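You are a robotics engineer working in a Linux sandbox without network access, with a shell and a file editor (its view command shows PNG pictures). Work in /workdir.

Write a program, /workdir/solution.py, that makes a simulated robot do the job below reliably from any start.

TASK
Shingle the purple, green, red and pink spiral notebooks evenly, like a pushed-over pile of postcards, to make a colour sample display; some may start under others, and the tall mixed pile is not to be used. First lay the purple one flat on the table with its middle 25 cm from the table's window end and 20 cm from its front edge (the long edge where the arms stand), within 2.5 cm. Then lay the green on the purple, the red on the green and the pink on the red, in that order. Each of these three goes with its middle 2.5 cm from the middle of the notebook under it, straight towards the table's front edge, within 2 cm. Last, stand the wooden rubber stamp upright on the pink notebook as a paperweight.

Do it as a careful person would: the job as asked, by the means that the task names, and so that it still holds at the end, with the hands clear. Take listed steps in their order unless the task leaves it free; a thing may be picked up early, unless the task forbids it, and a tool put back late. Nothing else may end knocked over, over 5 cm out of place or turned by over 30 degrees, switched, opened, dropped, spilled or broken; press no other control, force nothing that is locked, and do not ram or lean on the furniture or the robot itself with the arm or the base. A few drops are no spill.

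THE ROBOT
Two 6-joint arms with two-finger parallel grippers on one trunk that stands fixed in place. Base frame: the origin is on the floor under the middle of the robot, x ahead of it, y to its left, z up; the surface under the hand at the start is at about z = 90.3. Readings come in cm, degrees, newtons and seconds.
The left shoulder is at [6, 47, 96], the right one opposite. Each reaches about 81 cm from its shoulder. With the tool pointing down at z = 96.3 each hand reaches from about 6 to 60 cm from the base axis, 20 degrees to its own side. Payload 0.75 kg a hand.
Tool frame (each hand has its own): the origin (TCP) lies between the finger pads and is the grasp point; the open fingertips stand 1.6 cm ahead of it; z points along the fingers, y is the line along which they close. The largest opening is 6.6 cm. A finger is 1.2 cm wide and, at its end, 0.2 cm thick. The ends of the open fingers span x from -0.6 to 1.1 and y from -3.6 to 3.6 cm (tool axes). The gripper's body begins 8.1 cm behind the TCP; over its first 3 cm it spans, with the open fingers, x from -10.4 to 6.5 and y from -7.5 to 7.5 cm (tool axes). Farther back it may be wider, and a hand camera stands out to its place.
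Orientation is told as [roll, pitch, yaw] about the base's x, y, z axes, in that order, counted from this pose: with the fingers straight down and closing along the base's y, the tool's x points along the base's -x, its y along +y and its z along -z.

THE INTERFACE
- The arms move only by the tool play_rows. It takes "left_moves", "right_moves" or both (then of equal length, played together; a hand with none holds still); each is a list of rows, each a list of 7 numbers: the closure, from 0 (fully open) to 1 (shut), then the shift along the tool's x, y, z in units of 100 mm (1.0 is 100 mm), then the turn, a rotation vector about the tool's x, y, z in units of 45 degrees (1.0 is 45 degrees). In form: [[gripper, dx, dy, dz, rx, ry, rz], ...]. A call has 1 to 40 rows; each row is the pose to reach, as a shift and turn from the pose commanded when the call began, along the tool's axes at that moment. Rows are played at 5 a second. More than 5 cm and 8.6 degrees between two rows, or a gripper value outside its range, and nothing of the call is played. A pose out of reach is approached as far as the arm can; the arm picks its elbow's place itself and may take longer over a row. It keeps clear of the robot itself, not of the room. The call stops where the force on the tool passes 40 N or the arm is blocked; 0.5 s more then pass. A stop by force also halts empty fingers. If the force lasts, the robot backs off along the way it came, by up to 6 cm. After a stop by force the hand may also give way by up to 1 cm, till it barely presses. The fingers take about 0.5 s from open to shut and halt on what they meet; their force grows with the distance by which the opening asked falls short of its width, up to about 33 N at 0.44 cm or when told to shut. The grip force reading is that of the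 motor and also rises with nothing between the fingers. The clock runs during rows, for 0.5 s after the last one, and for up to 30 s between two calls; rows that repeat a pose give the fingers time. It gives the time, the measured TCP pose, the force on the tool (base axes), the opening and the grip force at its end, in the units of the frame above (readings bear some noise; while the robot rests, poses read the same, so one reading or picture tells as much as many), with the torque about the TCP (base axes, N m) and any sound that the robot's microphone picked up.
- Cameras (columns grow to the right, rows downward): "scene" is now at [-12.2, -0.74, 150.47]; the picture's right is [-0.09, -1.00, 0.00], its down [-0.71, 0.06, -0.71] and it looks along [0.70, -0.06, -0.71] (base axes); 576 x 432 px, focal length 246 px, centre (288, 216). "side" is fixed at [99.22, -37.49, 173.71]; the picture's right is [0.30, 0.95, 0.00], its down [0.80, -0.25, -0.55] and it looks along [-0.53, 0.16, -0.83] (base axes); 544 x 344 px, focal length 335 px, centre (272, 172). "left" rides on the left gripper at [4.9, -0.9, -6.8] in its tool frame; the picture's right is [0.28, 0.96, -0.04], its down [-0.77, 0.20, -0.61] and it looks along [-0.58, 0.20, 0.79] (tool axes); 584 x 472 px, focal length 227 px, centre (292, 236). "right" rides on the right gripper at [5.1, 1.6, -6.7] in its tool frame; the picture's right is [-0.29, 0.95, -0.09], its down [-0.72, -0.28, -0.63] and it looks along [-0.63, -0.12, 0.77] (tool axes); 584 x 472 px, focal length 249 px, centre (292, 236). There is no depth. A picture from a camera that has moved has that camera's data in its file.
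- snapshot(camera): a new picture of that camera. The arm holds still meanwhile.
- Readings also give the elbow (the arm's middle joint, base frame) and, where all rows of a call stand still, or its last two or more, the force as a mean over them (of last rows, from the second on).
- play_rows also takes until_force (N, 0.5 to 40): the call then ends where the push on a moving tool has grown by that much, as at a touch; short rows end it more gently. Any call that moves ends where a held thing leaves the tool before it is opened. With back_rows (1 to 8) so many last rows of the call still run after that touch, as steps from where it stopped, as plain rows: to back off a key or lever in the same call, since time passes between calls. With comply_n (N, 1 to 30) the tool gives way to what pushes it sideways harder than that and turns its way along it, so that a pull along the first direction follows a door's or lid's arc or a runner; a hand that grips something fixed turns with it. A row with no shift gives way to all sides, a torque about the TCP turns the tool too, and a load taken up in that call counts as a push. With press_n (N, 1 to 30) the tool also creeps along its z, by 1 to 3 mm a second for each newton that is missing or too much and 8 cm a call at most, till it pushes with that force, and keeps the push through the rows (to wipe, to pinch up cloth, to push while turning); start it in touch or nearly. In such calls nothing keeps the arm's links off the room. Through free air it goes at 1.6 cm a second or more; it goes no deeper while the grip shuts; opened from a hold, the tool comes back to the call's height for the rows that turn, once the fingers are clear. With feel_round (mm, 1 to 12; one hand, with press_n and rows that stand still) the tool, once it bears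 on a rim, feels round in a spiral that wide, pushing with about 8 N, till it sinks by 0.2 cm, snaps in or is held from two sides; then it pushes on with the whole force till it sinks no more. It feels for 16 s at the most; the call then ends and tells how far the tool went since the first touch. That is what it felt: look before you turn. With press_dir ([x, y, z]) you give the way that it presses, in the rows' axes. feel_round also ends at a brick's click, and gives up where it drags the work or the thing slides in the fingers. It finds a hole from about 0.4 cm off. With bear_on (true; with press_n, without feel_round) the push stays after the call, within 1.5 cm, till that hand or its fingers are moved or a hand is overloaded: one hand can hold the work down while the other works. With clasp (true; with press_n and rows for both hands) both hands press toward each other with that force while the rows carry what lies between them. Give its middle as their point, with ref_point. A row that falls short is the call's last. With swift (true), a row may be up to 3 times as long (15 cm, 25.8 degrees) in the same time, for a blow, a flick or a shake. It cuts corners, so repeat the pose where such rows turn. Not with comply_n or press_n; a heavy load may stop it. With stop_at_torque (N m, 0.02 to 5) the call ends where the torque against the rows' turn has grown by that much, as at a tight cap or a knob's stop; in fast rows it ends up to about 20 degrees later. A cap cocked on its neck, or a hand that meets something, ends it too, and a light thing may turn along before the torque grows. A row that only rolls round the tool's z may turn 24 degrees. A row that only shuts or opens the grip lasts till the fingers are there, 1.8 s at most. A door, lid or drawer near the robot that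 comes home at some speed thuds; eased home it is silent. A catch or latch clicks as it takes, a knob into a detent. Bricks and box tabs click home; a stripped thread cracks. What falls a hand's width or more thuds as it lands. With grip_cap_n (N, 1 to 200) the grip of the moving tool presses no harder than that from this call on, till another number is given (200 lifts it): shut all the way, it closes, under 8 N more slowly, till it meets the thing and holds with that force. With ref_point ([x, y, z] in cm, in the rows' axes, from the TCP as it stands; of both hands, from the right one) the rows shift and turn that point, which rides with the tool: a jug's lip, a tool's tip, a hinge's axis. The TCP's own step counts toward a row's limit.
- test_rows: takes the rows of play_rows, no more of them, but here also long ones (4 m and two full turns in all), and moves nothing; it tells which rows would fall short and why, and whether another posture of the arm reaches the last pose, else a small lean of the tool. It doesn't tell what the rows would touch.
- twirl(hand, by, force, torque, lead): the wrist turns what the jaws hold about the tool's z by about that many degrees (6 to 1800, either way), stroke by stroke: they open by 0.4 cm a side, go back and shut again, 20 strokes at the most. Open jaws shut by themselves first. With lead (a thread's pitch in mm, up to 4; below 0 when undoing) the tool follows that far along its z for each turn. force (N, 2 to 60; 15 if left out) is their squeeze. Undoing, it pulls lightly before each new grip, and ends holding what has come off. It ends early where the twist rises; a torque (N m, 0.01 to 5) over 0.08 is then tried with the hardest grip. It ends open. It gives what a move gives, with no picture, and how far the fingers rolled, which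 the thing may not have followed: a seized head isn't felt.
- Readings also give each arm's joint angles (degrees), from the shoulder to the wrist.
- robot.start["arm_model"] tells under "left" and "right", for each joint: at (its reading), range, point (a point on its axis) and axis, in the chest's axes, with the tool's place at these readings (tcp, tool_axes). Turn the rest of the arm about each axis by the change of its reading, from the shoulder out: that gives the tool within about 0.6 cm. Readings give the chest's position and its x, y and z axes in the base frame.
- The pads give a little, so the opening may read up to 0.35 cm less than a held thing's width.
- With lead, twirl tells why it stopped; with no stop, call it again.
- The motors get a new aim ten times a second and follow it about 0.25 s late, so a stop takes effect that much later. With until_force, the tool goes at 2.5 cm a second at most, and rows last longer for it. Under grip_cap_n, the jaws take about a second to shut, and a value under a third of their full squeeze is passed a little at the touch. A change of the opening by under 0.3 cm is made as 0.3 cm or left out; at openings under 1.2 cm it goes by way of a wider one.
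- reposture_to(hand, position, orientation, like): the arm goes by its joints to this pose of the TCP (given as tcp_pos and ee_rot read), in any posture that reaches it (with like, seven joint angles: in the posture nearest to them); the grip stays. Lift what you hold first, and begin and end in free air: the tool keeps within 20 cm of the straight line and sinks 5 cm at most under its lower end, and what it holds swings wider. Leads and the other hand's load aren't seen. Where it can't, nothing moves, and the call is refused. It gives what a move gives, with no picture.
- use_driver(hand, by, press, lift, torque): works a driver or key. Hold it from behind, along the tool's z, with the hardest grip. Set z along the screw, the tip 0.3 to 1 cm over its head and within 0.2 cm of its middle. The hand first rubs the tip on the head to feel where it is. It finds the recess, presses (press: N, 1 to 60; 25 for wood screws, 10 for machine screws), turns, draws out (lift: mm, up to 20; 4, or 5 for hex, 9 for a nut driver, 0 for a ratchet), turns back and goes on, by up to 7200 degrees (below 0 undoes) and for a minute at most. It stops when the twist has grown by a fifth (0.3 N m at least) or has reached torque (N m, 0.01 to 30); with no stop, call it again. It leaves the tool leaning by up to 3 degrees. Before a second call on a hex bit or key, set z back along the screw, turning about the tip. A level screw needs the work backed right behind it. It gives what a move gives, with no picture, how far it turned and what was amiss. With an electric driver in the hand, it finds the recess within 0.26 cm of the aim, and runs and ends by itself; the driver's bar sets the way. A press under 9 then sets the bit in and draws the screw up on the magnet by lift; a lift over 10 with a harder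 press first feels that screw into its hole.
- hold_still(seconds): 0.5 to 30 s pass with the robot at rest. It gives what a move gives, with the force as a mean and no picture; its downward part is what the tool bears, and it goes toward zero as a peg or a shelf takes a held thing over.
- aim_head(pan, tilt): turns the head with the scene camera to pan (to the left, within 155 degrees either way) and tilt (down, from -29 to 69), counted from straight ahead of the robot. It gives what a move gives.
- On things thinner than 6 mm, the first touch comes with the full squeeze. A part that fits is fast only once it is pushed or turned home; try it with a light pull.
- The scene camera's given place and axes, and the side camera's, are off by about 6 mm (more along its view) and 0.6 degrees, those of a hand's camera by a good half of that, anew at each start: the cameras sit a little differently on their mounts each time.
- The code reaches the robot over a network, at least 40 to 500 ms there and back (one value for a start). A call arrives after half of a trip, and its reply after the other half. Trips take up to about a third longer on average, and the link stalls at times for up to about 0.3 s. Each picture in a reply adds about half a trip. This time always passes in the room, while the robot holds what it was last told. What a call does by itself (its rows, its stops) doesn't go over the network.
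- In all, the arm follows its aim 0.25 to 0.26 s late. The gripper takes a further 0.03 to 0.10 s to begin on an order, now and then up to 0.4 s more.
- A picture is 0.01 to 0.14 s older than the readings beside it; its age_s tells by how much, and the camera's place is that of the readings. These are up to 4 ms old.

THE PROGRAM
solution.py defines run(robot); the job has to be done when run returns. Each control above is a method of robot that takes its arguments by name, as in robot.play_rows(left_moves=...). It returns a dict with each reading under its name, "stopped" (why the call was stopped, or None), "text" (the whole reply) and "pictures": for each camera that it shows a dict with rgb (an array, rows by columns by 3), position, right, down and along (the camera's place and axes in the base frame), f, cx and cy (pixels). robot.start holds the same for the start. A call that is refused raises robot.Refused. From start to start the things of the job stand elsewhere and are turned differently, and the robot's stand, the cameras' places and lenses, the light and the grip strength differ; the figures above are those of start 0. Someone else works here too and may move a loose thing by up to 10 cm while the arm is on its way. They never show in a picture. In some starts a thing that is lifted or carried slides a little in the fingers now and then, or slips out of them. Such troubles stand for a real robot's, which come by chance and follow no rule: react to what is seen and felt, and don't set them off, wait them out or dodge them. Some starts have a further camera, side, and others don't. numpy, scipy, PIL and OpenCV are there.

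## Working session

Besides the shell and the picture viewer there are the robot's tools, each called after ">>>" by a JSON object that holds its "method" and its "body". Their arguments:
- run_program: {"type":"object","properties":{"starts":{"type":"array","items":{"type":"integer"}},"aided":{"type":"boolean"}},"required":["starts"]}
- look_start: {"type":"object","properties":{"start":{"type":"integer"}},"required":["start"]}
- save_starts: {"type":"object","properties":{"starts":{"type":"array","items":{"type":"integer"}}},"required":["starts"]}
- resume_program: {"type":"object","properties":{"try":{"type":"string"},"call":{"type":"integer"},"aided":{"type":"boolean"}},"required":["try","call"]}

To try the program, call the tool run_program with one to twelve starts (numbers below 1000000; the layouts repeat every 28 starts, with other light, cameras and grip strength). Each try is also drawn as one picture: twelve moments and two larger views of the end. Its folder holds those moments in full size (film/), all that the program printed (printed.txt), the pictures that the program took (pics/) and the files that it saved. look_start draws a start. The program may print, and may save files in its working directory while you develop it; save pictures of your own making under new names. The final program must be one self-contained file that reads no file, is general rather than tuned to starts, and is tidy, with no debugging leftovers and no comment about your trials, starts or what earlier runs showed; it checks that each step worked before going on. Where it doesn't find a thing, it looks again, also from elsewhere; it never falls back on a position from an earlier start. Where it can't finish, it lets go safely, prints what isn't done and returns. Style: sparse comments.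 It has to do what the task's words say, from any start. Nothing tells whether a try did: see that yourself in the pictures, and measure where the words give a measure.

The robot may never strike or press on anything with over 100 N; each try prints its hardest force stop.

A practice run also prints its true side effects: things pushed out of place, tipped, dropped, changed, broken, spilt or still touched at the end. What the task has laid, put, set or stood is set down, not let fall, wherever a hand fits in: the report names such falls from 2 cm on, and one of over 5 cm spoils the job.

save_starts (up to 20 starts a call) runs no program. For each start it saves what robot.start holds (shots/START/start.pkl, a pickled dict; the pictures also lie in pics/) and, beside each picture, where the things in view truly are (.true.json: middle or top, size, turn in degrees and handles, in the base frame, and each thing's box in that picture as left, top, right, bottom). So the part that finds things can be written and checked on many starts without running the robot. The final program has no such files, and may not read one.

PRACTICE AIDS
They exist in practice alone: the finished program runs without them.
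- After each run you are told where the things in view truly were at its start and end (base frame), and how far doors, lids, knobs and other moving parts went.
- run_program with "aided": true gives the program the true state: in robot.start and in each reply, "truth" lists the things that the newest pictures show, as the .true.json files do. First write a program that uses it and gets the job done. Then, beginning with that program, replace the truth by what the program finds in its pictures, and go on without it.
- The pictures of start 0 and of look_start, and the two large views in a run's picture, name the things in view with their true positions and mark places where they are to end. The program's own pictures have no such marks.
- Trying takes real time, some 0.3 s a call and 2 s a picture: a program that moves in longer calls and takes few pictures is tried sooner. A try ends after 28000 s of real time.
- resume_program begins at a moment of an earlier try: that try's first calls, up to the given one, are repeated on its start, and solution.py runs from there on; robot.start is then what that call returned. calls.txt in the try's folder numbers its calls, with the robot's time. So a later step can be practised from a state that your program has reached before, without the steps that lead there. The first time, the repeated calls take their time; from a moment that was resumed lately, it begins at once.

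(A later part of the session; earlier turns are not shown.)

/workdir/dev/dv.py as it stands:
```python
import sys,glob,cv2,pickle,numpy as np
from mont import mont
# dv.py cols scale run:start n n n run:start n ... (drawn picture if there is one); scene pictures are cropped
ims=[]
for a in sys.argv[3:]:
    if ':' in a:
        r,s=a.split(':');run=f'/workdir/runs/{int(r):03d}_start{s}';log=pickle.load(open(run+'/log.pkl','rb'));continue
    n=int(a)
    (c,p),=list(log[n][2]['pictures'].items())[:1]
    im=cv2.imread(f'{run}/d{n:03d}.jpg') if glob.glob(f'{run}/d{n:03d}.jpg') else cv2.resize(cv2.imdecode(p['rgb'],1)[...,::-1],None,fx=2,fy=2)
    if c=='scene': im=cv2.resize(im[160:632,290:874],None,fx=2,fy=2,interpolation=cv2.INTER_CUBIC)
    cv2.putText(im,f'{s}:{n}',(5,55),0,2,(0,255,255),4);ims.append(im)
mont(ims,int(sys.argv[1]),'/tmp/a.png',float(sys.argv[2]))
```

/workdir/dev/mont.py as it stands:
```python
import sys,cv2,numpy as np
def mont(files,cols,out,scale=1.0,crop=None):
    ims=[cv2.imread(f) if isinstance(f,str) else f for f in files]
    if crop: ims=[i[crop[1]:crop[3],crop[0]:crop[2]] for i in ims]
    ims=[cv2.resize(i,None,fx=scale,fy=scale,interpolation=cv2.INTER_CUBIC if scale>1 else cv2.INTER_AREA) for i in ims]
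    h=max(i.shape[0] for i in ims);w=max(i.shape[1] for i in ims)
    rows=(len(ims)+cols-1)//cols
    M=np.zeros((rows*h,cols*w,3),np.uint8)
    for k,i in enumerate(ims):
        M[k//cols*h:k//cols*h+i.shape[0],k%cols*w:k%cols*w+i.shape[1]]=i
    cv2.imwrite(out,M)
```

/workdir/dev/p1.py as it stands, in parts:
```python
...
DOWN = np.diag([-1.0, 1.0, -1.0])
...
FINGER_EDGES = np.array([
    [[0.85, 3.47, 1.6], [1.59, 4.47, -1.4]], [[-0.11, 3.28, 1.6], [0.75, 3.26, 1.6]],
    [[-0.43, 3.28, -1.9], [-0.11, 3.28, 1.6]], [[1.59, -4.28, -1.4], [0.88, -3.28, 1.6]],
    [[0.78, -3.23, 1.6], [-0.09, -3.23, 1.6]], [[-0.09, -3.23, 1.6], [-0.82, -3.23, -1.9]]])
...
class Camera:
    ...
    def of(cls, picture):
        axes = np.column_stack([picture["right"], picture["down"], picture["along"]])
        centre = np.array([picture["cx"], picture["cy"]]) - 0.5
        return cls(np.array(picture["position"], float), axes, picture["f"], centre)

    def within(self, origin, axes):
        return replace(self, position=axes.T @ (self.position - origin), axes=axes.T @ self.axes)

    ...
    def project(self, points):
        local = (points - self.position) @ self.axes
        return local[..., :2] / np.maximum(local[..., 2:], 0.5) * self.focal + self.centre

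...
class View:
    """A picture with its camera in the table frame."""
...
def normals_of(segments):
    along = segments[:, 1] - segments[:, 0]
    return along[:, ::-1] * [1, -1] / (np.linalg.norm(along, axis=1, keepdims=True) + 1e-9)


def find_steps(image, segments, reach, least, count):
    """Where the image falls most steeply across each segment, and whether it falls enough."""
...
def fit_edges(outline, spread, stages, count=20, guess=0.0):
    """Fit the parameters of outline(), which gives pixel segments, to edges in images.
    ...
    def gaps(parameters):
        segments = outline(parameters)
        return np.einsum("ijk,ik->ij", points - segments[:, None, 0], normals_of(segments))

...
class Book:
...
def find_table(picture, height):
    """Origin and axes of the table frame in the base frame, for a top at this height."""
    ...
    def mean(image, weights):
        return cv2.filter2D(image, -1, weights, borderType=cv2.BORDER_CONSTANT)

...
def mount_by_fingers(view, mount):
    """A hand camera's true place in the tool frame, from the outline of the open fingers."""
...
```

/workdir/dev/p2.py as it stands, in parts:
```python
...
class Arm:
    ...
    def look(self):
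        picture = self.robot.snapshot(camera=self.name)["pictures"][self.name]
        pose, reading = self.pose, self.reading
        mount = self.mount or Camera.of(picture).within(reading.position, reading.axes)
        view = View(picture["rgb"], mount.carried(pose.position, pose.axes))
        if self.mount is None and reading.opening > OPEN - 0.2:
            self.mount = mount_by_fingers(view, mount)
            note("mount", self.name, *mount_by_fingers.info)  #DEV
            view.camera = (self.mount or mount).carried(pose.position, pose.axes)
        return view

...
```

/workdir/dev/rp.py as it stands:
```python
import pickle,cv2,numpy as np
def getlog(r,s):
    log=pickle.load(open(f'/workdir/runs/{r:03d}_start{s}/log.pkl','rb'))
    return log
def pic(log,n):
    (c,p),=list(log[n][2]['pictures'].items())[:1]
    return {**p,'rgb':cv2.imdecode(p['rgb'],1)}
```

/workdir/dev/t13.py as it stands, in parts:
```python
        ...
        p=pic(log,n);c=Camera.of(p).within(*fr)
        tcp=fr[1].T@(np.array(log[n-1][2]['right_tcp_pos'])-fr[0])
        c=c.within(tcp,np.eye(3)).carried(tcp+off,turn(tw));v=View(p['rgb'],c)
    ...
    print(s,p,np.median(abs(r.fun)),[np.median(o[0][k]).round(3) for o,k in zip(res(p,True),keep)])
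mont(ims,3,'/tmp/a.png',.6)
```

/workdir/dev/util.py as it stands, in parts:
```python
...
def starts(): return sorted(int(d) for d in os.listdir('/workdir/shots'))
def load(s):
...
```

>>> {"method": "run_program", "body": {"starts": [5,6,7,8,9,10], "aided": true}}

```text
start 5: the program ran to its end; ended at 249 s after 165 calls; force stops 0; side effects: none; picture: runs/009_start5/film.png
truly, at the start (base frame, cm): spiral notebook middle [38.6, -22.4, 91.6], turned -87.0 degrees; packing table window end top [53.9, -8.4, 90.5], turned -87.0 degrees; spiral notebook middle [40.1, -22.3, 90.8], turned -87.0 degrees; spiral notebook middle [37.1, 4.6, 91.6], turned -87.0 degrees; spiral notebook middle [38.6, 5.0, 90.8], turned -87.0 degrees; rubber stamp middle [59.1, -26.4, 94.4], turned 80.0 degrees; notebook cover middle [37.1, 4.7, 92.0], turned to -0.0 degrees (shut 0.0, open 185.0); notebook cover middle [38.6, 4.8, 91.2], turned to -0.0 degrees (shut 0.0, open 185.0); notebook cover middle [38.6, -22.2, 92.0], turned to -0.0 degrees (shut 0.0, open 185.0); notebook cover middle [40.1, -22.1, 91.2], turned to -0.0 degrees (shut 0.0, open 185.0); tape end middle [39.8, -55.6, 101.1], its own corners [[35.3, -54.7, 99.4], [35.5, -57.1, 99.4], [44.1, -56.6, 103.0], [44.0, -54.2, 103.0]], 100% lying open; tape reel middle [45.1, -55.4, 97.9], turned to 0.1 degrees (shut 0.0, open 360.0); wire nippers middle [61.7, -39.0, 91.0], turned -116.0 degrees; nipper handle middle [58.8, -42.0, 91.0], turned to -0.0 degrees (shut 0.0, open 16.0); tape dispenser middle [43.1, -55.5, 95.1], turned -87.0 degrees; ink pad middle [70.1, -4.2, 91.3], turned -38.0 degrees
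truly, at the end (base frame, cm): spiral notebook middle [46.2, -9.8, 90.8], turned -86.0 degrees; packing table window end top [53.9, -8.4, 90.5], turned -87.0 degrees; spiral notebook middle [43.9, -10.4, 91.6], turned -86.0 degrees; spiral notebook middle [41.0, -10.8, 92.4], turned -85.0 degrees; spiral notebook middle [38.1, -10.9, 93.2], turned -85.0 degrees; rubber stamp middle [39.3, -11.3, 97.6], turned 105.0 degrees; tape end middle [39.8, -55.6, 101.1], its own corners [[35.3, -54.7, 99.4], [35.5, -57.1, 99.4], [44.1, -56.6, 103.0], [44.0, -54.2, 103.0]], 100% lying open; tape reel middle [45.1, -55.4, 97.9], turned to 0.1 degrees (shut 0.0, open 360.0); tape dispenser middle [43.1, -55.5, 95.1], turned -87.0 degrees; notebook cover middle [38.1, -11.0, 93.6], turned to -0.0 degrees (shut 0.0, open 185.0); nipper handle middle [58.8, -42.0, 91.0], turned to -0.0 degrees (shut 0.0, open 16.0); notebook cover middle [40.9, -10.7, 92.8], turned to -0.0 degrees (shut 0.0, open 185.0); wire nippers middle [61.7, -39.0, 91.0], turned -116.0 degrees; notebook cover middle [43.9, -10.2, 92.0], turned to -0.0 degrees (shut 0.0, open 185.0); notebook cover middle [46.2, -9.6, 91.2], turned to -0.0 degrees (shut 0.0, open 185.0)
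truly, parts that move: notebook cover turns from 0 (shut) to 185 (open) degrees: -0 at the start, -0 to -0 on the way, -0 at the end; notebook cover turns from 0 (shut) to 185 (open) degrees: -0 at the start, -0 to -0 on the way, -0 at the end; notebook cover turns from 0 (shut) to 185 (open) degrees: -0 at the start, -0 to -0 on the way, -0 at the end; notebook cover turns from 0 (shut) to 185 (open) degrees: -0 at the start, -0 to -0 on the way, -0 at the end; tape reel turns from 0 (shut) to 360 (open) degrees: 0.1 at the start, 0.1 to 0.1 on the way, 0.1 at the end; nipper handle turns from 0 (shut) to 16 (open) degrees: -0 at the start, -0 to -0 on the way, -0 at the end; notebook cover turns from 0 (shut) to 185 (open) degrees: -0 at the start, -0 to -0 on the way, -0 at the end; notebook cover turns from 0 (shut) to 185 (open) degrees: -0 at the start, -0 to -0 on the way, -0 at the end

start 6: the program ran to its end; ended at 269 s after 176 calls; force stops 0; side effects: none; picture: runs/009_start6/film.png
truly, at the start (base frame, cm): spiral notebook middle [36.8, -25.8, 90.6], turned -92.0 degrees; packing table window end top [53.3, -13.2, 89.5], turned -92.0 degrees; spiral notebook middle [38.3, -25.8, 89.8], turned -92.0 degrees; spiral notebook middle [37.8, 1.2, 90.6], turned -92.0 degrees; spiral notebook middle [39.3, 1.5, 89.8], turned -92.0 degrees; rubber stamp middle [64.4, -22.6, 93.4], turned 103.0 degrees; notebook cover middle [37.8, 1.4, 91.0], turned to -0.0 degrees (shut 0.0, open 185.0); notebook cover middle [39.3, 1.3, 90.2], turned to -0.0 degrees (shut 0.0, open 185.0); notebook cover middle [36.8, -25.6, 91.0], turned to -0.0 degrees (shut 0.0, open 185.0); notebook cover middle [38.3, -25.6, 90.2], turned to -0.0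 degrees (shut 0.0, open 185.0); tape end middle [34.9, -59.0, 100.1], its own corners [[30.5, -57.6, 98.4], [30.4, -60.0, 98.4], [39.1, -60.3, 102.0], [39.2, -57.9, 102.0]], 100% lying open; tape reel middle [40.2, -59.2, 96.9], turned to 0.1 degrees (shut 0.0, open 360.0); tape dispenser middle [38.2, -59.1, 94.1], turned -92.0 degrees; wire nippers middle [59.0, -46.2, 90.0], turned -87.0 degrees; nipper handle middle [57.8, -50.2, 90.0], turned to -0.0 degrees (shut 0.0, open 16.0)
truly, at the end (base frame, cm): spiral notebook middle [45.2, -14.3, 89.8], turned -91.0 degrees; packing table window end top [53.3, -13.2, 89.5], turned -92.0 degrees; spiral notebook middle [42.4, -15.3, 90.6], turned -94.0 degrees; spiral notebook middle [39.7, -15.4, 91.4], turned -93.0 degrees; spiral notebook middle [37.3, -14.5, 92.2], turned -92.0 degrees; rubber stamp middle [38.9, -14.8, 96.6], turned 125.0 degrees; tape end middle [34.9, -59.0, 100.1], its own corners [[30.5, -57.6, 98.4], [30.4, -60.0, 98.4], [39.1, -60.3, 102.0], [39.2, -57.9, 102.0]], 100% lying open; tape reel middle [40.2, -59.2, 96.9], turned to 0.1 degrees (shut 0.0, open 360.0); tape dispenser middle [38.2, -59.1, 94.1], turned -92.0 degrees; notebook cover middle [37.3, -14.7, 92.6], turned to -0.0 degrees (shut 0.0, open 185.0); notebook cover middle [39.7, -15.2, 91.8], turned to -0.0 degrees (shut 0.0, open 185.0); wire nippers middle [59.0, -46.2, 90.0], turned -87.0 degrees; nipper handle middle [57.8, -50.2, 90.0], turned to -0.0 degrees (shut 0.0, open 16.0); notebook cover middle [42.4, -15.2, 91.0], turned to -0.0 degrees (shut 0.0, open 185.0); notebook cover middle [45.2, -14.2, 90.2], turned to -0.0 degrees (shut 0.0, open 185.0); notebook cover middle [61.1, -62.9, 94.2], turned to -0.0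 degrees (shut 0.0, open 185.0)
truly, parts that move: notebook cover turns from 0 (shut) to 185 (open) degrees: -0 at the start, -0 to -0 on the way, -0 at the end; notebook cover turns from 0 (shut) to 185 (open) degrees: -0 at the start, -0 to -0 on the way, -0 at the end; notebook cover turns from 0 (shut) to 185 (open) degrees: -0 at the start, -0 to -0 on the way, -0 at the end; notebook cover turns from 0 (shut) to 185 (open) degrees: -0 at the start, -0 to -0 on the way, -0 at the end; tape reel turns from 0 (shut) to 360 (open) degrees: 0.1 at the start, 0.1 to 0.1 on the way, 0.1 at the end; nipper handle turns from 0 (shut) to 16 (open) degrees: -0 at the start, -0 to -0 on the way, -0 at the end; notebook cover turns from 0 (shut) to 185 (open) degrees: -0 at the start, -0 to -0 on the way, -0 at the end; notebook cover turns from 0 (shut) to 185 (open) degrees: -0 at the start, -0 to -0 on the way, -0 at the end

start 7: the program ran to its end; ended at 254 s after 171 calls; force stops 0; side effects: none; picture: runs/009_start7/film.png
truly, at the start (base frame, cm): spiral notebook middle [42.8, -3.0, 91.3], turned -91.0 degrees; packing table window end top [59.1, 9.9, 90.2], turned -91.0 degrees; spiral notebook middle [44.3, -3.0, 90.5], turned -91.0 degrees; spiral notebook middle [43.3, 24.0, 91.3], turned -91.0 degrees; spiral notebook middle [44.8, 24.3, 90.5], turned -91.0 degrees; rubber stamp middle [60.4, -10.6, 94.1], turned -59.0 degrees; notebook cover middle [43.3, 24.2, 91.7], turned to -0.0 degrees (shut 0.0, open 185.0); notebook cover middle [44.8, 24.2, 90.9], turned to -0.0 degrees (shut 0.0, open 185.0); notebook cover middle [42.8, -2.8, 91.7], turned to -0.0 degrees (shut 0.0, open 185.0); notebook cover middle [44.3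, -2.8, 90.9], turned to -0.0 degrees (shut 0.0, open 185.0); tape end middle [41.6, -36.2, 100.7], its own corners [[37.2, -34.9, 99.0], [37.2, -37.3, 99.0], [45.8, -37.5, 102.7], [45.9, -35.1, 102.7]], 100% lying open; tape reel middle [46.9, -36.3, 97.5], turned to 0.1 degrees (shut 0.0, open 360.0); tape dispenser middle [44.9, -36.3, 94.8], turned -91.0 degrees; ink pad middle [73.7, 16.9, 91.0], turned -119.0 degrees
truly, at the end (base frame, cm): spiral notebook middle [50.8, 10.6, 90.5], turned -94.0 degrees; packing table window end top [59.1, 9.9, 90.2], turned -91.0 degrees; spiral notebook middle [48.6, 10.5, 91.3], turned -94.0 degrees; spiral notebook middle [46.8, 10.6, 92.1], turned -87.0 degrees; spiral notebook middle [44.7, 10.5, 92.9], turned -93.0 degrees; rubber stamp middle [45.7, 10.4, 97.2], turned -38.0 degrees; tape end middle [41.6, -36.2, 100.7], its own corners [[37.2, -34.9, 99.0], [37.2, -37.3, 99.0], [45.8, -37.5, 102.7], [45.9, -35.1, 102.7]], 100% lying open; tape reel middle [46.9, -36.3, 97.5], turned to 0.1 degrees (shut 0.0, open 360.0); tape dispenser middle [44.9, -36.3, 94.8], turned -91.0 degrees; wrapping film sheet middle [43.3, -60.1, 90.2], its own corners [[31.6, -42.7, 90.2], [29.5, -76.0, 90.2], [55.0, -77.6, 90.2], [57.1, -44.3, 90.2]], 100% lying open; wrapping film sheet middle [43.4, -60.2, 90.2], its own corners [[31.5, -42.9, 90.2], [29.7, -76.2, 90.2], [55.3, -77.6, 90.2], [57.1, -44.3, 90.2]], 100% lying open; wrapping film sheet middle [43.5, -60.5, 90.2], its own corners [[31.5, -43.2, 90.2], [29.9, -76.5, 90.2], [55.5, -77.8, 90.2], [57.1, -44.4, 90.2]], 100% lying open; notebook cover middle [44.7, 10.3, 93.3], turned to -0.0 degrees (shut 0.0, open 185.0); notebook cover middle [46.8, 10.8, 92.5], turned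 to -0.0 degrees (shut 0.0, open 185.0); notebook cover middle [48.7, 10.7, 91.7], turned to -0.0 degrees (shut 0.0, open 185.0); notebook cover middle [66.0, -46.1, 95.7], turned to -0.0 degrees (shut 0.0, open 185.0)
truly, parts that move: notebook cover turns from 0 (shut) to 185 (open) degrees: -0 at the start, -0 to -0 on the way, -0 at the end; notebook cover turns from 0 (shut) to 185 (open) degrees: -0 at the start, -0 to -0 on the way, -0 at the end; notebook cover turns from 0 (shut) to 185 (open) degrees: -0 at the start, -0 to -0 on the way, -0 at the end; notebook cover turns from 0 (shut) to 185 (open) degrees: -0 at the start, -0 to -0 on the way, -0 at the end; tape reel turns from 0 (shut) to 360 (open) degrees: 0.1 at the start, 0.1 to 0.1 on the way, 0.1 at the end; notebook cover turns from 0 (shut) to 185 (open) degrees: -0 at the start, -0 to -0 on the way, -0 at the end; notebook cover turns from 0 (shut) to 185 (open) degrees: -0 at the start, -0 to -0 on the way, -0 at the end; notebook cover turns from 0 (shut) to 185 (open) degrees: -0 at the start, -0 to -0 on the way, -0 at the end

start 8: the program ran to its end; ended at 199 s after 146 calls; force stops 0; side effects: none; picture: runs/009_start8/film.png
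truly, at the start (base frame, cm): spiral notebook middle [35.2, -28.0, 91.8], turned -91.0 degrees; packing table window end top [51.5, -15.3, 90.7], turned -91.0 degrees; spiral notebook middle [36.7, -28.1, 91.0], turned -91.0 degrees; spiral notebook middle [35.9, -1.0, 91.8], turned -91.0 degrees; spiral notebook middle [37.4, -0.7, 91.0], turned -91.0 degrees; rubber stamp middle [57.5, -16.7, 94.6], turned -81.0 degrees; notebook cover middle [35.9, -0.9, 92.2], turned to -0.0 degrees (shut 0.0, open 185.0); notebook cover middle [37.4, -0.9, 91.4], turned to -0.0 degrees (shut 0.0, open 185.0); notebook cover middle [35.2, -27.9, 92.2], turned to -0.0 degrees (shut 0.0, open 185.0); notebook cover middle [36.7, -27.9, 91.4], turned to -0.0 degrees (shut 0.0, open 185.0); tape reel middle [39.1, -61.4, 98.0], turned to 0.1 degrees (shut 0.0, open 360.0); tape dispenser middle [37.1, -61.4, 95.3], turned -92.0 degrees; wire nippers middle [64.0, -53.2, 91.2], turned -110.0 degrees; nipper handle middle [61.3, -56.4, 91.2], turned to -0.0 degrees (shut 0.0, open 16.0); notebook cover middle [60.0, -64.8, 95.4], turned to -0.0 degrees (shut 0.0, open 185.0); spiral notebook middle [60.0, -64.6, 95.0], turned -85.0 degrees
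truly, at the end (base frame, cm): spiral notebook middle [43.6, -14.2, 91.0], turned -90.0 degrees; packing table window end top [51.5, -15.3, 90.7], turned -91.0 degrees; spiral notebook middle [39.8, -13.3, 92.4], turned -91.0 degrees; spiral notebook middle [36.9, -13.2, 92.5], turned -90.0 degrees; spiral notebook middle [33.6, -12.4, 92.6], turned -92.0 degrees; rubber stamp middle [57.5, -16.7, 94.6], turned -81.0 degrees; notebook cover middle [33.5, -12.5, 93.0], turned to -0.0 degrees (shut 0.0, open 185.0); notebook cover middle [36.8, -13.0, 92.9], turned to -0.0 degrees (shut 0.0, open 185.0); notebook cover middle [39.8, -13.1, 92.8], turned to -0.0 degrees (shut 0.0, open 185.0); notebook cover middle [43.6, -14.0, 91.4], turned to -0.0 degrees (shut 0.0, open 185.0); marker pen middle [65.0, -26.9, 91.6], turned -82.0 degrees; ink pad middle [67.3, -10.1, 91.5], turned -128.0 degrees; tape reel middle [39.1, -61.4, 98.0], turned to 0.1 degrees (shut 0.0, open 360.0); tape dispenser middle [37.1, -61.4, 95.3], turned -92.0 degrees
truly, parts that move: notebook cover turns from 0 (shut) to 185 (open) degrees: -0 at the start, -0 to -0 on the way, -0 at the end; notebook cover turns from 0 (shut) to 185 (open) degrees: -0 at the start, -0 to -0 on the way, -0 at the end; notebook cover turns from 0 (shut) to 185 (open) degrees: -0 at the start, -0 to -0 on the way, -0 at the end; notebook cover turns from 0 (shut) to 185 (open) degrees: -0 at the start, -0 to -0 on the way, -0 at the end; tape reel turns from 0 (shut) to 360 (open) degrees: 0.1 at the start, 0.1 to 0.1 on the way, 0.1 at the end; nipper handle turns from 0 (shut) to 16 (open) degrees: -0 at the start, -0 to -0 on the way, -0 at the end; notebook cover turns from 0 (shut) to 185 (open) degrees: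 -0 at the start, -0 to -0 on the way, -0 at the end; notebook cover turns from 0 (shut) to 185 (open) degrees: -0 at the start, -0 to -0 on the way, -0 at the end
the pink notebook is not where it was

start 9: the program ran to its end; ended at 30 s after 21 calls; force stops 0; side effects: none; picture: runs/009_start9/film.png
truly, at the start (base frame, cm): spiral notebook middle [35.2, -26.1, 90.2], turned -91.0 degrees; packing table window end top [51.4, -13.2, 89.0], turned -91.0 degrees; spiral notebook middle [36.7, -26.1, 89.4], turned -91.0 degrees; spiral notebook middle [35.8, 0.9, 90.2], turned -91.0 degrees; spiral notebook middle [37.3, 1.3, 89.4], turned -91.0 degrees; rubber stamp middle [54.2, -12.8, 92.9], turned -141.0 degrees; notebook cover middle [35.8, 1.1, 90.6], turned to -0.0 degrees (shut 0.0, open 185.0); notebook cover middle [35.2, -25.9, 90.6], turned to -0.0 degrees (shut 0.0, open 185.0); notebook cover middle [36.7, -25.9, 89.8], turned to -0.0 degrees (shut 0.0, open 185.0); notebook cover middle [37.3, 1.1, 89.8], turned to -0.0 degrees (shut 0.0, open 185.0); wire nippers middle [55.5, -45.9, 89.5], turned -78.0 degrees; nipper handle middle [55.0, -50.0, 89.5], turned to -0.0 degrees (shut 0.0, open 16.0); tape reel middle [39.1, -59.4, 96.4], turned to 0.1 degrees (shut 0.0, open 360.0); tape dispenser middle [37.1, -59.4, 93.6], turned -92.0 degrees; spiral notebook middle [60.0, -62.6, 93.3], turned -85.0 degrees; notebook cover middle [60.1, -62.8, 93.7], turned to -0.0 degrees (shut 0.0, open 185.0)
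truly, at the end (base frame, cm): spiral notebook middle [27.9, -26.0, 89.9], turned -88.0 degrees; packing table window end top [51.4, -13.2, 89.0], turned -91.0 degrees; spiral notebook middle [36.2, -26.1, 89.4], turned -91.0 degrees; spiral notebook middle [35.8, 0.9, 90.2], turned -91.0 degrees; spiral notebook middle [37.3, 1.3, 89.4], turned -91.0 degrees; rubber stamp middle [54.2, -12.8, 92.9], turned -141.0 degrees; notebook cover middle [27.9, -25.9, 90.3], turned to -0.0 degrees (shut 0.0, open 185.0); notebook cover middle [36.2, -25.9, 89.8], turned to -0.0 degrees (shut 0.0, open 185.0); notebook cover middle [35.8, 1.1, 90.6], turned to -0.0 degrees (shut 0.0, open 185.0); notebook cover middle [37.3, 1.1, 89.8], turned to -0.0 degrees (shut 0.0, open 185.0); tape dispenser middle [37.1, -59.4, 93.6], turned -92.0 degrees; tape reel middle [39.1, -59.4, 96.4], turned to 0.1 degrees (shut 0.0, open 360.0); wire nippers middle [55.5, -45.9, 89.5], turned -78.0 degrees
truly, parts that move: notebook cover turns from 0 (shut) to 185 (open) degrees: -0 at the start, -0 to -0 on the way, -0 at the end; notebook cover turns from 0 (shut) to 185 (open) degrees: -0 at the start, -0 to -0 on the way, -0 at the end; notebook cover turns from 0 (shut) to 185 (open) degrees: -0 at the start, -0 to -0 on the way, -0 at the end; notebook cover turns from 0 (shut) to 185 (open) degrees: -0 at the start, -0 to -0 on the way, -0 at the end; nipper handle turns from 0 (shut) to 16 (open) degrees: -0 at the start, -0 to -0 on the way, -0 at the end; tape reel turns from 0 (shut) to 360 (open) degrees: 0.1 at the start, 0.1 to 0.1 on the way, 0.1 at the end; notebook cover turns from 0 (shut) to 185 (open) degrees: -0 at the start, -0 to -0 on the way, -0 at the end; notebook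 cover turns from 0 (shut) to 185 (open) degrees: -0 at the start, -0 to -0 on the way, -0 at the end
the purple notebook is not where it was

start 10: the program ran to its end; ended at 257 s after 166 calls; force stops 0; side effects: none; picture: runs/009_start10/film.png
truly, at the start (base frame, cm): spiral notebook middle [36.9, -23.9, 91.0], turned -87.0 degrees; packing table window end top [52.1, -9.8, 89.9], turned -87.0 degrees; spiral notebook middle [38.4, -23.9, 90.2], turned -87.0 degrees; spiral notebook middle [35.4, 3.0, 91.0], turned -87.0 degrees; spiral notebook middle [36.8, 3.5, 90.2], turned -87.0 degrees; rubber stamp middle [60.4, -14.5, 93.7], turned 169.0 degrees; notebook cover middle [35.3, 3.2, 91.4], turned to -0.0 degrees (shut 0.0, open 185.0); notebook cover middle [36.8, 3.3, 90.6], turned to -0.0 degrees (shut 0.0, open 185.0); notebook cover middle [36.9, -23.8, 91.4], turned to -0.0 degrees (shut 0.0, open 185.0); notebook cover middle [38.4, -23.7, 90.6], turned to -0.0 degrees (shut 0.0, open 185.0); tape end middle [38.2, -57.2, 100.4], its own corners [[33.8, -56.2, 98.7], [33.9, -58.6, 98.7], [42.6, -58.1, 102.4], [42.4, -55.7, 102.4]], 100% lying open; tape reel middle [43.6, -56.9, 97.2], turned to 0.1 degrees (shut 0.0, open 360.0); tape dispenser middle [41.6, -57.0, 94.4], turned -87.0 degrees; ink pad middle [65.0, -1.1, 90.7], turned -139.0 degrees
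truly, at the end (base frame, cm): spiral notebook middle [44.2, -11.0, 90.2], turned -91.0 degrees; packing table window end top [52.1, -9.8, 89.9], turned -87.0 degrees; spiral notebook middle [41.2, -11.1, 91.8], turned -87.0 degrees; spiral notebook middle [38.1, -11.2, 91.8], turned -87.0 degrees; spiral notebook middle [34.7, -11.3, 91.8], turned -85.0 degrees; rubber stamp middle [34.7, -12.0, 96.3], turned -174.0 degrees; tape end middle [38.2, -57.2, 100.4], its own corners [[33.8, -56.2, 98.7], [33.9, -58.6, 98.7], [42.6, -58.1, 102.4], [42.4, -55.7, 102.4]], 100% lying open; tape reel middle [43.6, -56.9, 97.2], turned to 0.1 degrees (shut 0.0, open 360.0); tape dispenser middle [41.6, -57.0, 94.4], turned -87.0 degrees; notebook cover middle [34.6, -11.4, 92.2], turned to -0.0 degrees (shut 0.0, open 185.0); notebook cover middle [38.0, -11.0, 92.2], turned to -0.0 degrees (shut 0.0, open 185.0); notebook cover middle [41.1, -10.9, 92.2], turned to -0.0 degrees (shut 0.0, open 185.0); notebook cover middle [44.2, -10.8, 90.6], turned to -0.0 degrees (shut 0.0, open 185.0); wire nippers middle [66.2, -48.8, 90.3], turned -82.0 degrees; notebook cover middle [64.7, -58.5, 94.6], turned to -0.0 degrees (shut 0.0, open 185.0); spiral notebook middle [64.7, -58.4, 94.2], turned -80.0 degrees
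truly, parts that move: notebook cover turns from 0 (shut) to 185 (open) degrees: -0 at the start, -0 to -0 on the way, -0 at the end; notebook cover turns from 0 (shut) to 185 (open) degrees: -0 at the start, -0 to -0 on the way, -0 at the end; notebook cover turns from 0 (shut) to 185 (open) degrees: -0 at the start, -0 to -0 on the way, -0 at the end; notebook cover turns from 0 (shut) to 185 (open) degrees: -0 at the start, -0 to -0 on the way, -0 at the end; tape reel turns from 0 (shut) to 360 (open) degrees: 0.1 at the start, 0.1 to 0.1 on the way, 0.1 at the end; notebook cover turns from 0 (shut) to 185 (open) degrees: -0 at the start, -0 to -0 on the way, -0 at the end; nipper handle turns from 0 (shut) to 16 (open) degrees: -0 at the start, -0 to -0 on the way, -0 at the end; notebook cover turns from 0 (shut) to 185 (open) degrees: -0 at the start, -0 to -0 on the way, -0 at the end
```

```bash
cd /workdir/runs; tail -n 13 009_start9/notes.txt | cut -c1-170; for s in 8 10; do echo; grep -E "mount|truth|shut|over|lowered|bias" 009_start$s/notes.txt | sed -e 's/F \[.*\]//' -e 's/  */ /g' | cut -c1-75 | sed -n 2,30p; done; grep -h -E "STOPPED|SOUND|mount" 009*/notes.txt
```

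```text
6 6s strain [73.09 37.23]
8 13s mount right [ 0.08 -0.24  0.1 ] [1. 1. 1. 1. 1. 1.]
8 13s align right purple [-0.52 -0.2   0.31 -1.2   0.74 -0.04] [1. 1. 1. 1. 1. 1. 1. 1.]
8 13s   bias [-0.52 -0.2   0.31] [-1.2   0.74 -0.04] [ 37.9 -31.3   0.  121.5  -2.2  64.    4.2]
11 19s pressed right tip [ 13.92 -36.93   1.42] F [ 1.8 -0.6 11.4] open 0.0
12 19s track purple [ 11.65 -37.06   1.6 ] -0.18 [0.7 0.6 1.  1.  1.  1.  1.  1. ] err [-0.44  1.09  0.1 ] -0.45
13 22s dragged right tip [  5.22 -36.62   1.19] F [11.3  7.   7.7] open 0.0
16 25s    truth s[  4.8 -38.3   0.9] y3 t7 s[ 13.1 -38.2   0.4] y0 t0
16 25s track purple [  4.28 -37.11   1.6 ] -0.07 [0.35 1.   1.   1.   1.   1.   0.7  1.  ] err [-0.51  1.21  0.3 ] -3.34
18 28s align right purple [ 1.59  0.29  1.97  0.42  4.49 -3.63] [1.   0.75 0.95 1.   1.   1.   1.   1.  ]
18 28s TROUBLE the purple notebook is not where it was
20 28s mount left [-0.67 -0.27  0.01] [0.   0.   0.17 0.   0.   0.33]
21 28s cpu 4.03

8 12s mount right [-0.07 -0.06 -0.47] [1. 1. 1. 1. 1. 0.83]
8 12s bias [-0.35 1.18 -0.72] [ 1.62 -0.46 2.18] [ 36.1 -31.4 0. 121.5 -2.4
16 24s truth s[ 2.3 -38.4 1.1] y-1 t0 s[ 3.9 -38.4 0.3] y0 t0
18 27s bias [-0.66 0.11 -1.72] [-2.46 2.56 0.66] [114.8 -14.3 0. 140.1 -53.
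24 34s shut right tip [ -2.38 -38.84 3.87] open 0.71
26 38s truth s[ 3.6 -24.9 5. ] y1 t12
29 42s over right tip [ 14.79 -25.09 6.84] open 0.71
30 42s truth s[ 19.1 -24.1 5.2] y1 t25
33 48s lowered right tip [ 16.36 -25.29 2.2 ] open 6.59
34 48s truth s[ 20. -24.1 0.3] y1 t0
41 58s bias [-0.5 1.2 -0.79] [1.73 0.03 2.63] [ 44.3 -44.6 0. 129.1 -2.3 68
48 68s truth s[ 2.5 -38.4 0.3] y-1 t0
50 71s bias [-0.69 0.03 -1.71] [-2.36 2.7 0.88] [113.6 -13.2 0. 140.8 -54. 
56 78s shut right tip [ -1.69 -38.75 3.15] open 0.71
58 81s truth s[ 3.8 -24.3 4.8] y0 t12
61 85s over right tip [ 12.84 -24.17 7.46] open 0.71
62 85s truth s[ 16.7 -23.4 5.9] y1 t25
66 92s lowered right tip [ 14.33 -24.66 1.99] open 6.59
67 92s truth s[ 17.3 -23.6 1.2] y1 t1
71 99s truth s[ 16.5 -23.3 1.1] y0 t0
74 104s bias [-0.09 1.16 -0.59] [1.7 0.87 3.43] [58.4 6.2 0. 84.6 -3.2 62.1
82 116s truth s[ 2.7 -11.7 1.1] y-1 t0 s[ 4.3 -11.3 0.3] y0 t0
84 118s bias [-0.31 0.62 -1.62] [-1.83 2.56 1.29] [100.6 29.9 0. 78.8 -62.5
92 128s shut right tip [ -2.08 -11.52 3.84] open 0.71
94 131s truth s[ 3.9 -23.4 5.7] y-2 t12
96 134s over right tip [ 8.48 -23.45 8.49] open 0.71
97 134s truth s[ 12.6 -23.4 6.4] y-1 t26
100 140s lowered right tip [ 10.5 -23.6 2.51] open 6.59
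101 140s truth s[ 13.6 -23.3 1.9] y1 t0

8 13s mount right [ 0.12 -0.04 -0.54] [1. 1. 0.5 1. 1. 1. ]
8 13s bias [ 0.13 0.5 -0.36] [ 0.01 2. -0.47] [ 38.4 -24.1 0. 116.3 -1.2 62
16 26s truth s[ 2.7 -38.7 1.1] y-0 t0 s[ 4.3 -38.7 0.3] y-0 t0
18 30s bias [ 0.82 -0.78 -0.37] [-1.27 0.14 -1.45] [111.5 -13.4 0. 141.9 -6
25 39s shut right tip [ -2.25 -38.6 3.81] open 0.69
27 42s truth s[ 4.1 -25.8 5. ] y-7 t12
30 48s over right tip [ 14.84 -24.99 6.77] open 0.69
31 48s truth s[ 19.7 -25.5 4.3] y-6 t26
35 55s lowered right tip [ 16.5 -25.35 2.69] open 6.59
36 55s truth s[ 20. -25.8 0.3] y-4 t0
43 66s bias [ 0.11 0.26 -0.53] [-0.04 1.93 0.18] [ 49.8 -36.6 0. 126.5 -2.4
50 77s truth s[ 2.9 -38.8 0.3] y-0 t0
52 80s bias [ 0.8 -0.84 -0.33] [-1.22 0.23 -1.62] [110.7 -12.4 0. 141.9 -62
59 90s shut right tip [ -1.47 -38.78 3.1 ] open 0.69
61 93s truth s[ 4.1 -26. 4.9] y-0 t13
64 97s over right tip [ 12.7 -25.73 7.48] open 0.69
65 97s truth s[ 16.5 -25.7 5.3] y-0 t27
69 105s lowered right tip [ 14.09 -25.9 2.79] open 6.55
70 105s truth s[ 17.1 -25.7 1.1] y-0 t0
77 118s bias [ 0.46 0.1 -0.23] [ 0.28 2.59 -0.77] [61.8 13.3 0. 76.6 -0.9 6
85 131s truth s[ 2.9 -12.2 1.1] y-0 t0 s[ 4.5 -11.9 0.3] y-0 t0
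87 134s bias [ 0.95 -0.6 -0.33] [-0.94 0.84 -1.3 ] [102.1 29.9 0. 80.9 -67.
95 145s shut right tip [ -1.95 -12. 3.89] open 0.69
97 148s truth s[ 4.1 -25.9 5.7] y-2 t13
99 152s over right tip [ 9.06 -25.89 8.48] open 0.69
100 152s truth s[ 13.3 -26.1 6.1] y-1 t27
103 159s lowered right tip [ 10.97 -25.52 3.39] open 6.59
104 159s truth s[ 14.2 -25.6 1.9] y-0 t0
111 171s bias [ 0.39 0.09 -0.36] [-0.19 2.08 -0.82] [68.8 3.8 0. 90.2 -2.2 
8 13s mount right [ 0.12 -0.04 -0.54] [1.  1.  0.5 1.  1.  1. ]
8 13s mount right [-0.03 -0.04 -0.18] [1.   1.   0.83 1.   0.83 0.92]
8 13s mount right [ 0.05 -0.12 -0.09] [1.   1.   1.   1.   1.   0.92]
8 14s mount left [0.37 0.61 0.13] [0.92 1.   0.17 0.   0.   0.67]
17 28s mount left [0.28 0.41 0.06] [0.92 1.   0.17 0.   0.92 0.17]
34 52s mount left [0.29 0.46 0.03] [0.83 1.   0.17 0.   1.   0.17]
41 64s mount left [0.43 0.45 0.04] [1.   1.   0.08 0.   1.   0.  ]
51 78s mount left [0.33 0.37 0.01] [1.   1.   0.08 0.   0.92 0.17]
71 104s mount left [0.26 0.46 0.12] [1.   1.   0.17 0.   1.   0.  ]
78 115s mount left [0.29 0.5  0.01] [0.   1.   0.   1.   1.   0.25]
88 132s mount left [0.34 0.43 0.06] [1.   1.   0.08 0.   0.83 0.08]
106 156s mount left [0.27 0.47 0.04] [0.83 1.   0.17 0.   1.   0.17]
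113 167s mount left [0.22 0.45 0.02] [0.   1.   0.   1.   1.   0.17]
123 182s mount left [0.35 0.41 0.01] [1.   1.   0.08 0.   1.   0.08]
142 208s mount left [0.31 0.42 0.01] [0.92 1.   0.08 0.   1.   0.17]
149 220s mount right [ 0.05  0.24 -0.26] [1.   1.   0.67 0.75 0.92 0.58]
8 12s mount right [-0.07 -0.06 -0.47] [1.   1.   1.   1.   1.   0.83]
145 198s mount left [-0.64  0.16  0.5 ] [0.   0.   0.08 0.08 0.   0.42]
8 13s mount right [ 0.08 -0.24  0.1 ] [1. 1. 1. 1. 1. 1.]
20 28s mount left [-0.67 -0.27  0.01] [0.   0.   0.17 0.   0.   0.33]
```

```bash
cd /workdir/dev; cat > t14.py <<'E'
from p2 import *
from rp import *
from mont import mont
np.set_printoptions(precision=2,suppress=True,linewidth=220)
ims=[]
for s,n,h in ((7,8,'left'),(7,78,'left'),(7,149,'right'),(10,8,'right')):
    log=getlog(9,s);fr=find_table(pic(log,4),90.)
    p=pic(log,n);o=[l[2] for l in log[:n] if h+'_tcp_pos' in l[2]][-1]
    R=Rotation.from_euler('xyz',o[h+'_ee_rot'],degrees=True).as_matrix()@DOWN
    m=Camera.of(p).within(np.array(o[h+'_tcp_pos']),R);v=View(p['rgb'],Camera.of(p).within(*fr))
    mount_by_fingers(v,m);f=mount_by_fingers.info[0];print(m.position,m.focal,mount_by_fingers.info)
    im=(255*(p['rgb'][...,::-1]/255.)**.6).astype(np.uint8).copy()
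    for col,mm in (((0,0,255),m),((0,255,255),replace(m,position=m.position+f))):
        for a,b in mm.project(FINGER_EDGES): cv2.line(im,tuple(a.round().astype(int).tolist()),tuple(b.round().astype(int).tolist()),col,1)
    ims.append(im[100:420,60:560])
mont(ims,2,'/tmp/a.png',1.5)
log=getlog(9,10)
for n in range(19,31):
    t=[t for t in log[n][2].get('truth',[]) if t['name']=='spiral notebook']
    print(n,log[n][0],[(x['centre'],x['yaw'],x['tilt']) for x in t[:1]])
E
python3 t14.py
```

```text
[ 4.43 -1.69 -6.84] 274.4 (array([0.37, 0.61, 0.13]), array([0.92, 1.  , 0.17, 0.  , 0.  , 0.67]))
[ 4.48 -1.68 -6.8 ] 274.4 (array([0.28, 0.5 , 0.01]), array([0.  , 1.  , 0.  , 1.  , 1.  , 0.25]))
[ 5.16  1.53 -6.83] 221.7 (array([ 0.05,  0.24, -0.26]), array([1.  , 1.  , 0.67, 0.75, 0.92, 0.58]))
[ 4.53  0.7  -6.65] 275.9 (array([ 0.12, -0.04, -0.54]), array([1. , 1. , 0.5, 1. , 1. , 1. ]))
19 play_rows [([27.6, -24.9, 91.0], -87.0, 0)]
20 play_rows [([27.6, -24.9, 91.0], -87.0, 0)]
21 play_rows [([27.6, -24.9, 91.0], -87.0, 0)]
22 play_rows [([27.6, -24.9, 91.0], -87.0, 0)]
23 play_rows [([27.6, -24.9, 91.0], -87.0, 0)]
24 snapshot [([27.6, -24.9, 91.0], -87.0, 0)]
25 play_rows [([27.7, -24.8, 93.0], -87.0, 12)]
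26 play_rows [([28.4, -11.9, 94.9], -94.0, 12)]
27 snapshot [([28.3, -11.9, 94.9], -94.0, 12)]
28 snapshot [([28.3, -11.9, 94.9], -94.0, 12)]
29 play_rows [([43.4, -11.1, 93.8], -93.0, 26)]
30 play_rows [([43.7, -10.8, 94.2], -93.0, 26)]
```

View /tmp/a.png

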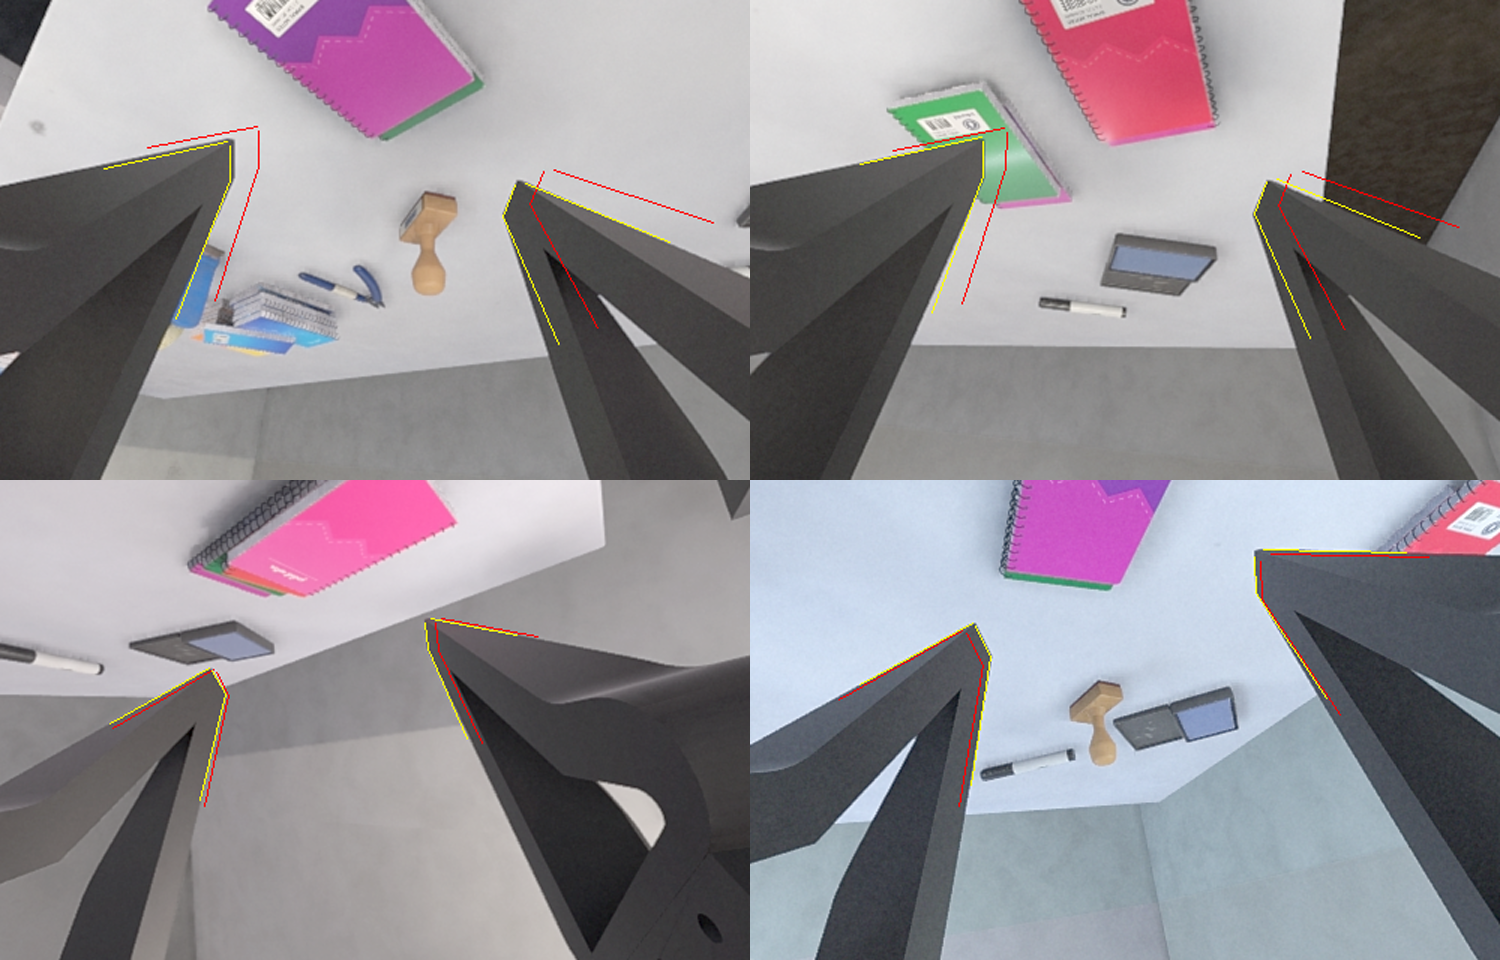

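```bash
cd /workdir/dev; cat > t15.py <<'E'
from p2 import *
import p1
from util import *
np.set_printoptions(precision=2,suppress=True,linewidth=220)
def model(g):
    a=np.array([[[g[0],g[1],1.5],[g[2],g[3],-1.4]],[[-0.1,g[4],g[5]],[0.75,g[4],g[5]]],[[g[6],g[7],-1.9],[g[8],g[9],1.5]]])
    return np.concatenate([a,a[:,::-1]*[1,-1,1]])
g=np.array([.85,3.4,1.59,4.4,3.26,1.6,-.6,3.26,-.1,3.26])
D=[]
for s in starts():
    d,tr=load(s);fr=(tr['corner'],np.column_stack([tr['u'],tr['v'],Z]))
    for h in ('left','right'):
        p=d['pictures'][h];R=Rotation.from_euler('xyz',d[h+'_ee_rot'],degrees=True).as_matrix()@DOWN
        m=Camera.of(p).within(np.array(d[h+'_tcp_pos']),R);v=View(p['rgb'],Camera.of(p).within(*fr))
        D.append((s,h,m,1-np.minimum(v.brightness,.7)))
print('cam y range',[(h,np.min([x[2].position for x in D if x[1]==h],0),np.max([x[2].position for x in D if x[1]==h],0)) for h in ('left','right')], min(x[2].focal for x in D),max(x[2].focal for x in D))
for it in range(4):
    U=[]
    for s,h,m,dark in D:
        out=lambda p:replace(m,position=m.position+p).project(model(g))
        f,sh=fit_edges(out,(.3,.3,.3),[(dark,r,.15) for r in (26,10,4)],count=12)
        pts,seen=find_steps(dark,out(f),6 if it<2 else 3,.15,12)
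        if seen.mean(1).min()>.6 and sh.mean()>.5: U.append((m,f,pts,seen,h,sh))
    def res(x):
        r=[(x[:10]-g)/2]
        for k,(m,f,pts,seen,h,sh) in enumerate(U):
            q=x[10+3*k:13+3*k];sg=replace(m,position=m.position+q).project(model(x[:10]))
            e=np.einsum('ijk,ik->ij',pts-sg[:,None,0],normals_of(sg))[seen]
            r+=[np.sign(e)*np.sqrt(np.log1p((e/.7)**2))*.35,q/.25]
        return np.concatenate(r)
    x=least_squares(res,np.r_[g,np.concatenate([u[1] for u in U])],max_nfev=12).x;g=x[:10];Q=x[10:].reshape(-1,3);H=np.array([u[4] for u in U])
    print(len(U),(H=='left').sum(),g,'L',Q[H=='left'].mean(0),'R',Q[H=='right'].mean(0),Q.std(0),np.mean([u[5] for u in U],0))
E
python3 t15.py; python3 dv.py 4 0.36 9:10 27 28 61 62 9:8 26 27 34 67
```

```text
cam y range [('left', array([ 4.39, -1.94, -7.47]), array([ 5.58, -0.71, -6.87])), ('right', array([ 4.35,  0.63, -7.31]), array([ 5.6 ,  1.88, -6.64]))] 220.5 279.4
42 3 [ 1.05  2.94  1.67  4.17  3.    0.93 -0.7   3.27  0.52  2.94] L [-0.26  0.2   0.2 ] R [ 0.02 -0.11 -0.01] [0.24 0.2  0.27] [0.95 0.89 0.73 0.9  0.91 0.42]
46 6 [ 1.05  2.93  1.67  4.15  3.    0.86 -0.67  3.26  0.57  2.93] L [-0.2   0.17  0.31] R [ 0.03 -0.12 -0.05] [0.23 0.21 0.29] [0.92 0.65 0.89 0.96 0.61 0.92]
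40 3 [ 1.04  2.94  1.64  4.21  3.02  0.96 -0.74  3.29  0.48  2.97] L [-0.15  0.13  0.25] R [ 0.01 -0.1  -0.02] [0.21 0.2  0.28] [0.94 0.63 0.91 0.91 0.59 0.9 ]
42 3 [ 1.03  2.96  1.65  4.2   3.01  0.94 -0.73  3.28  0.5   2.95] L [-0.16  0.13  0.25] R [ 0.01 -0.1  -0.02] [0.23 0.19 0.28] [0.94 0.7  0.96 0.95 0.66 0.92]
```

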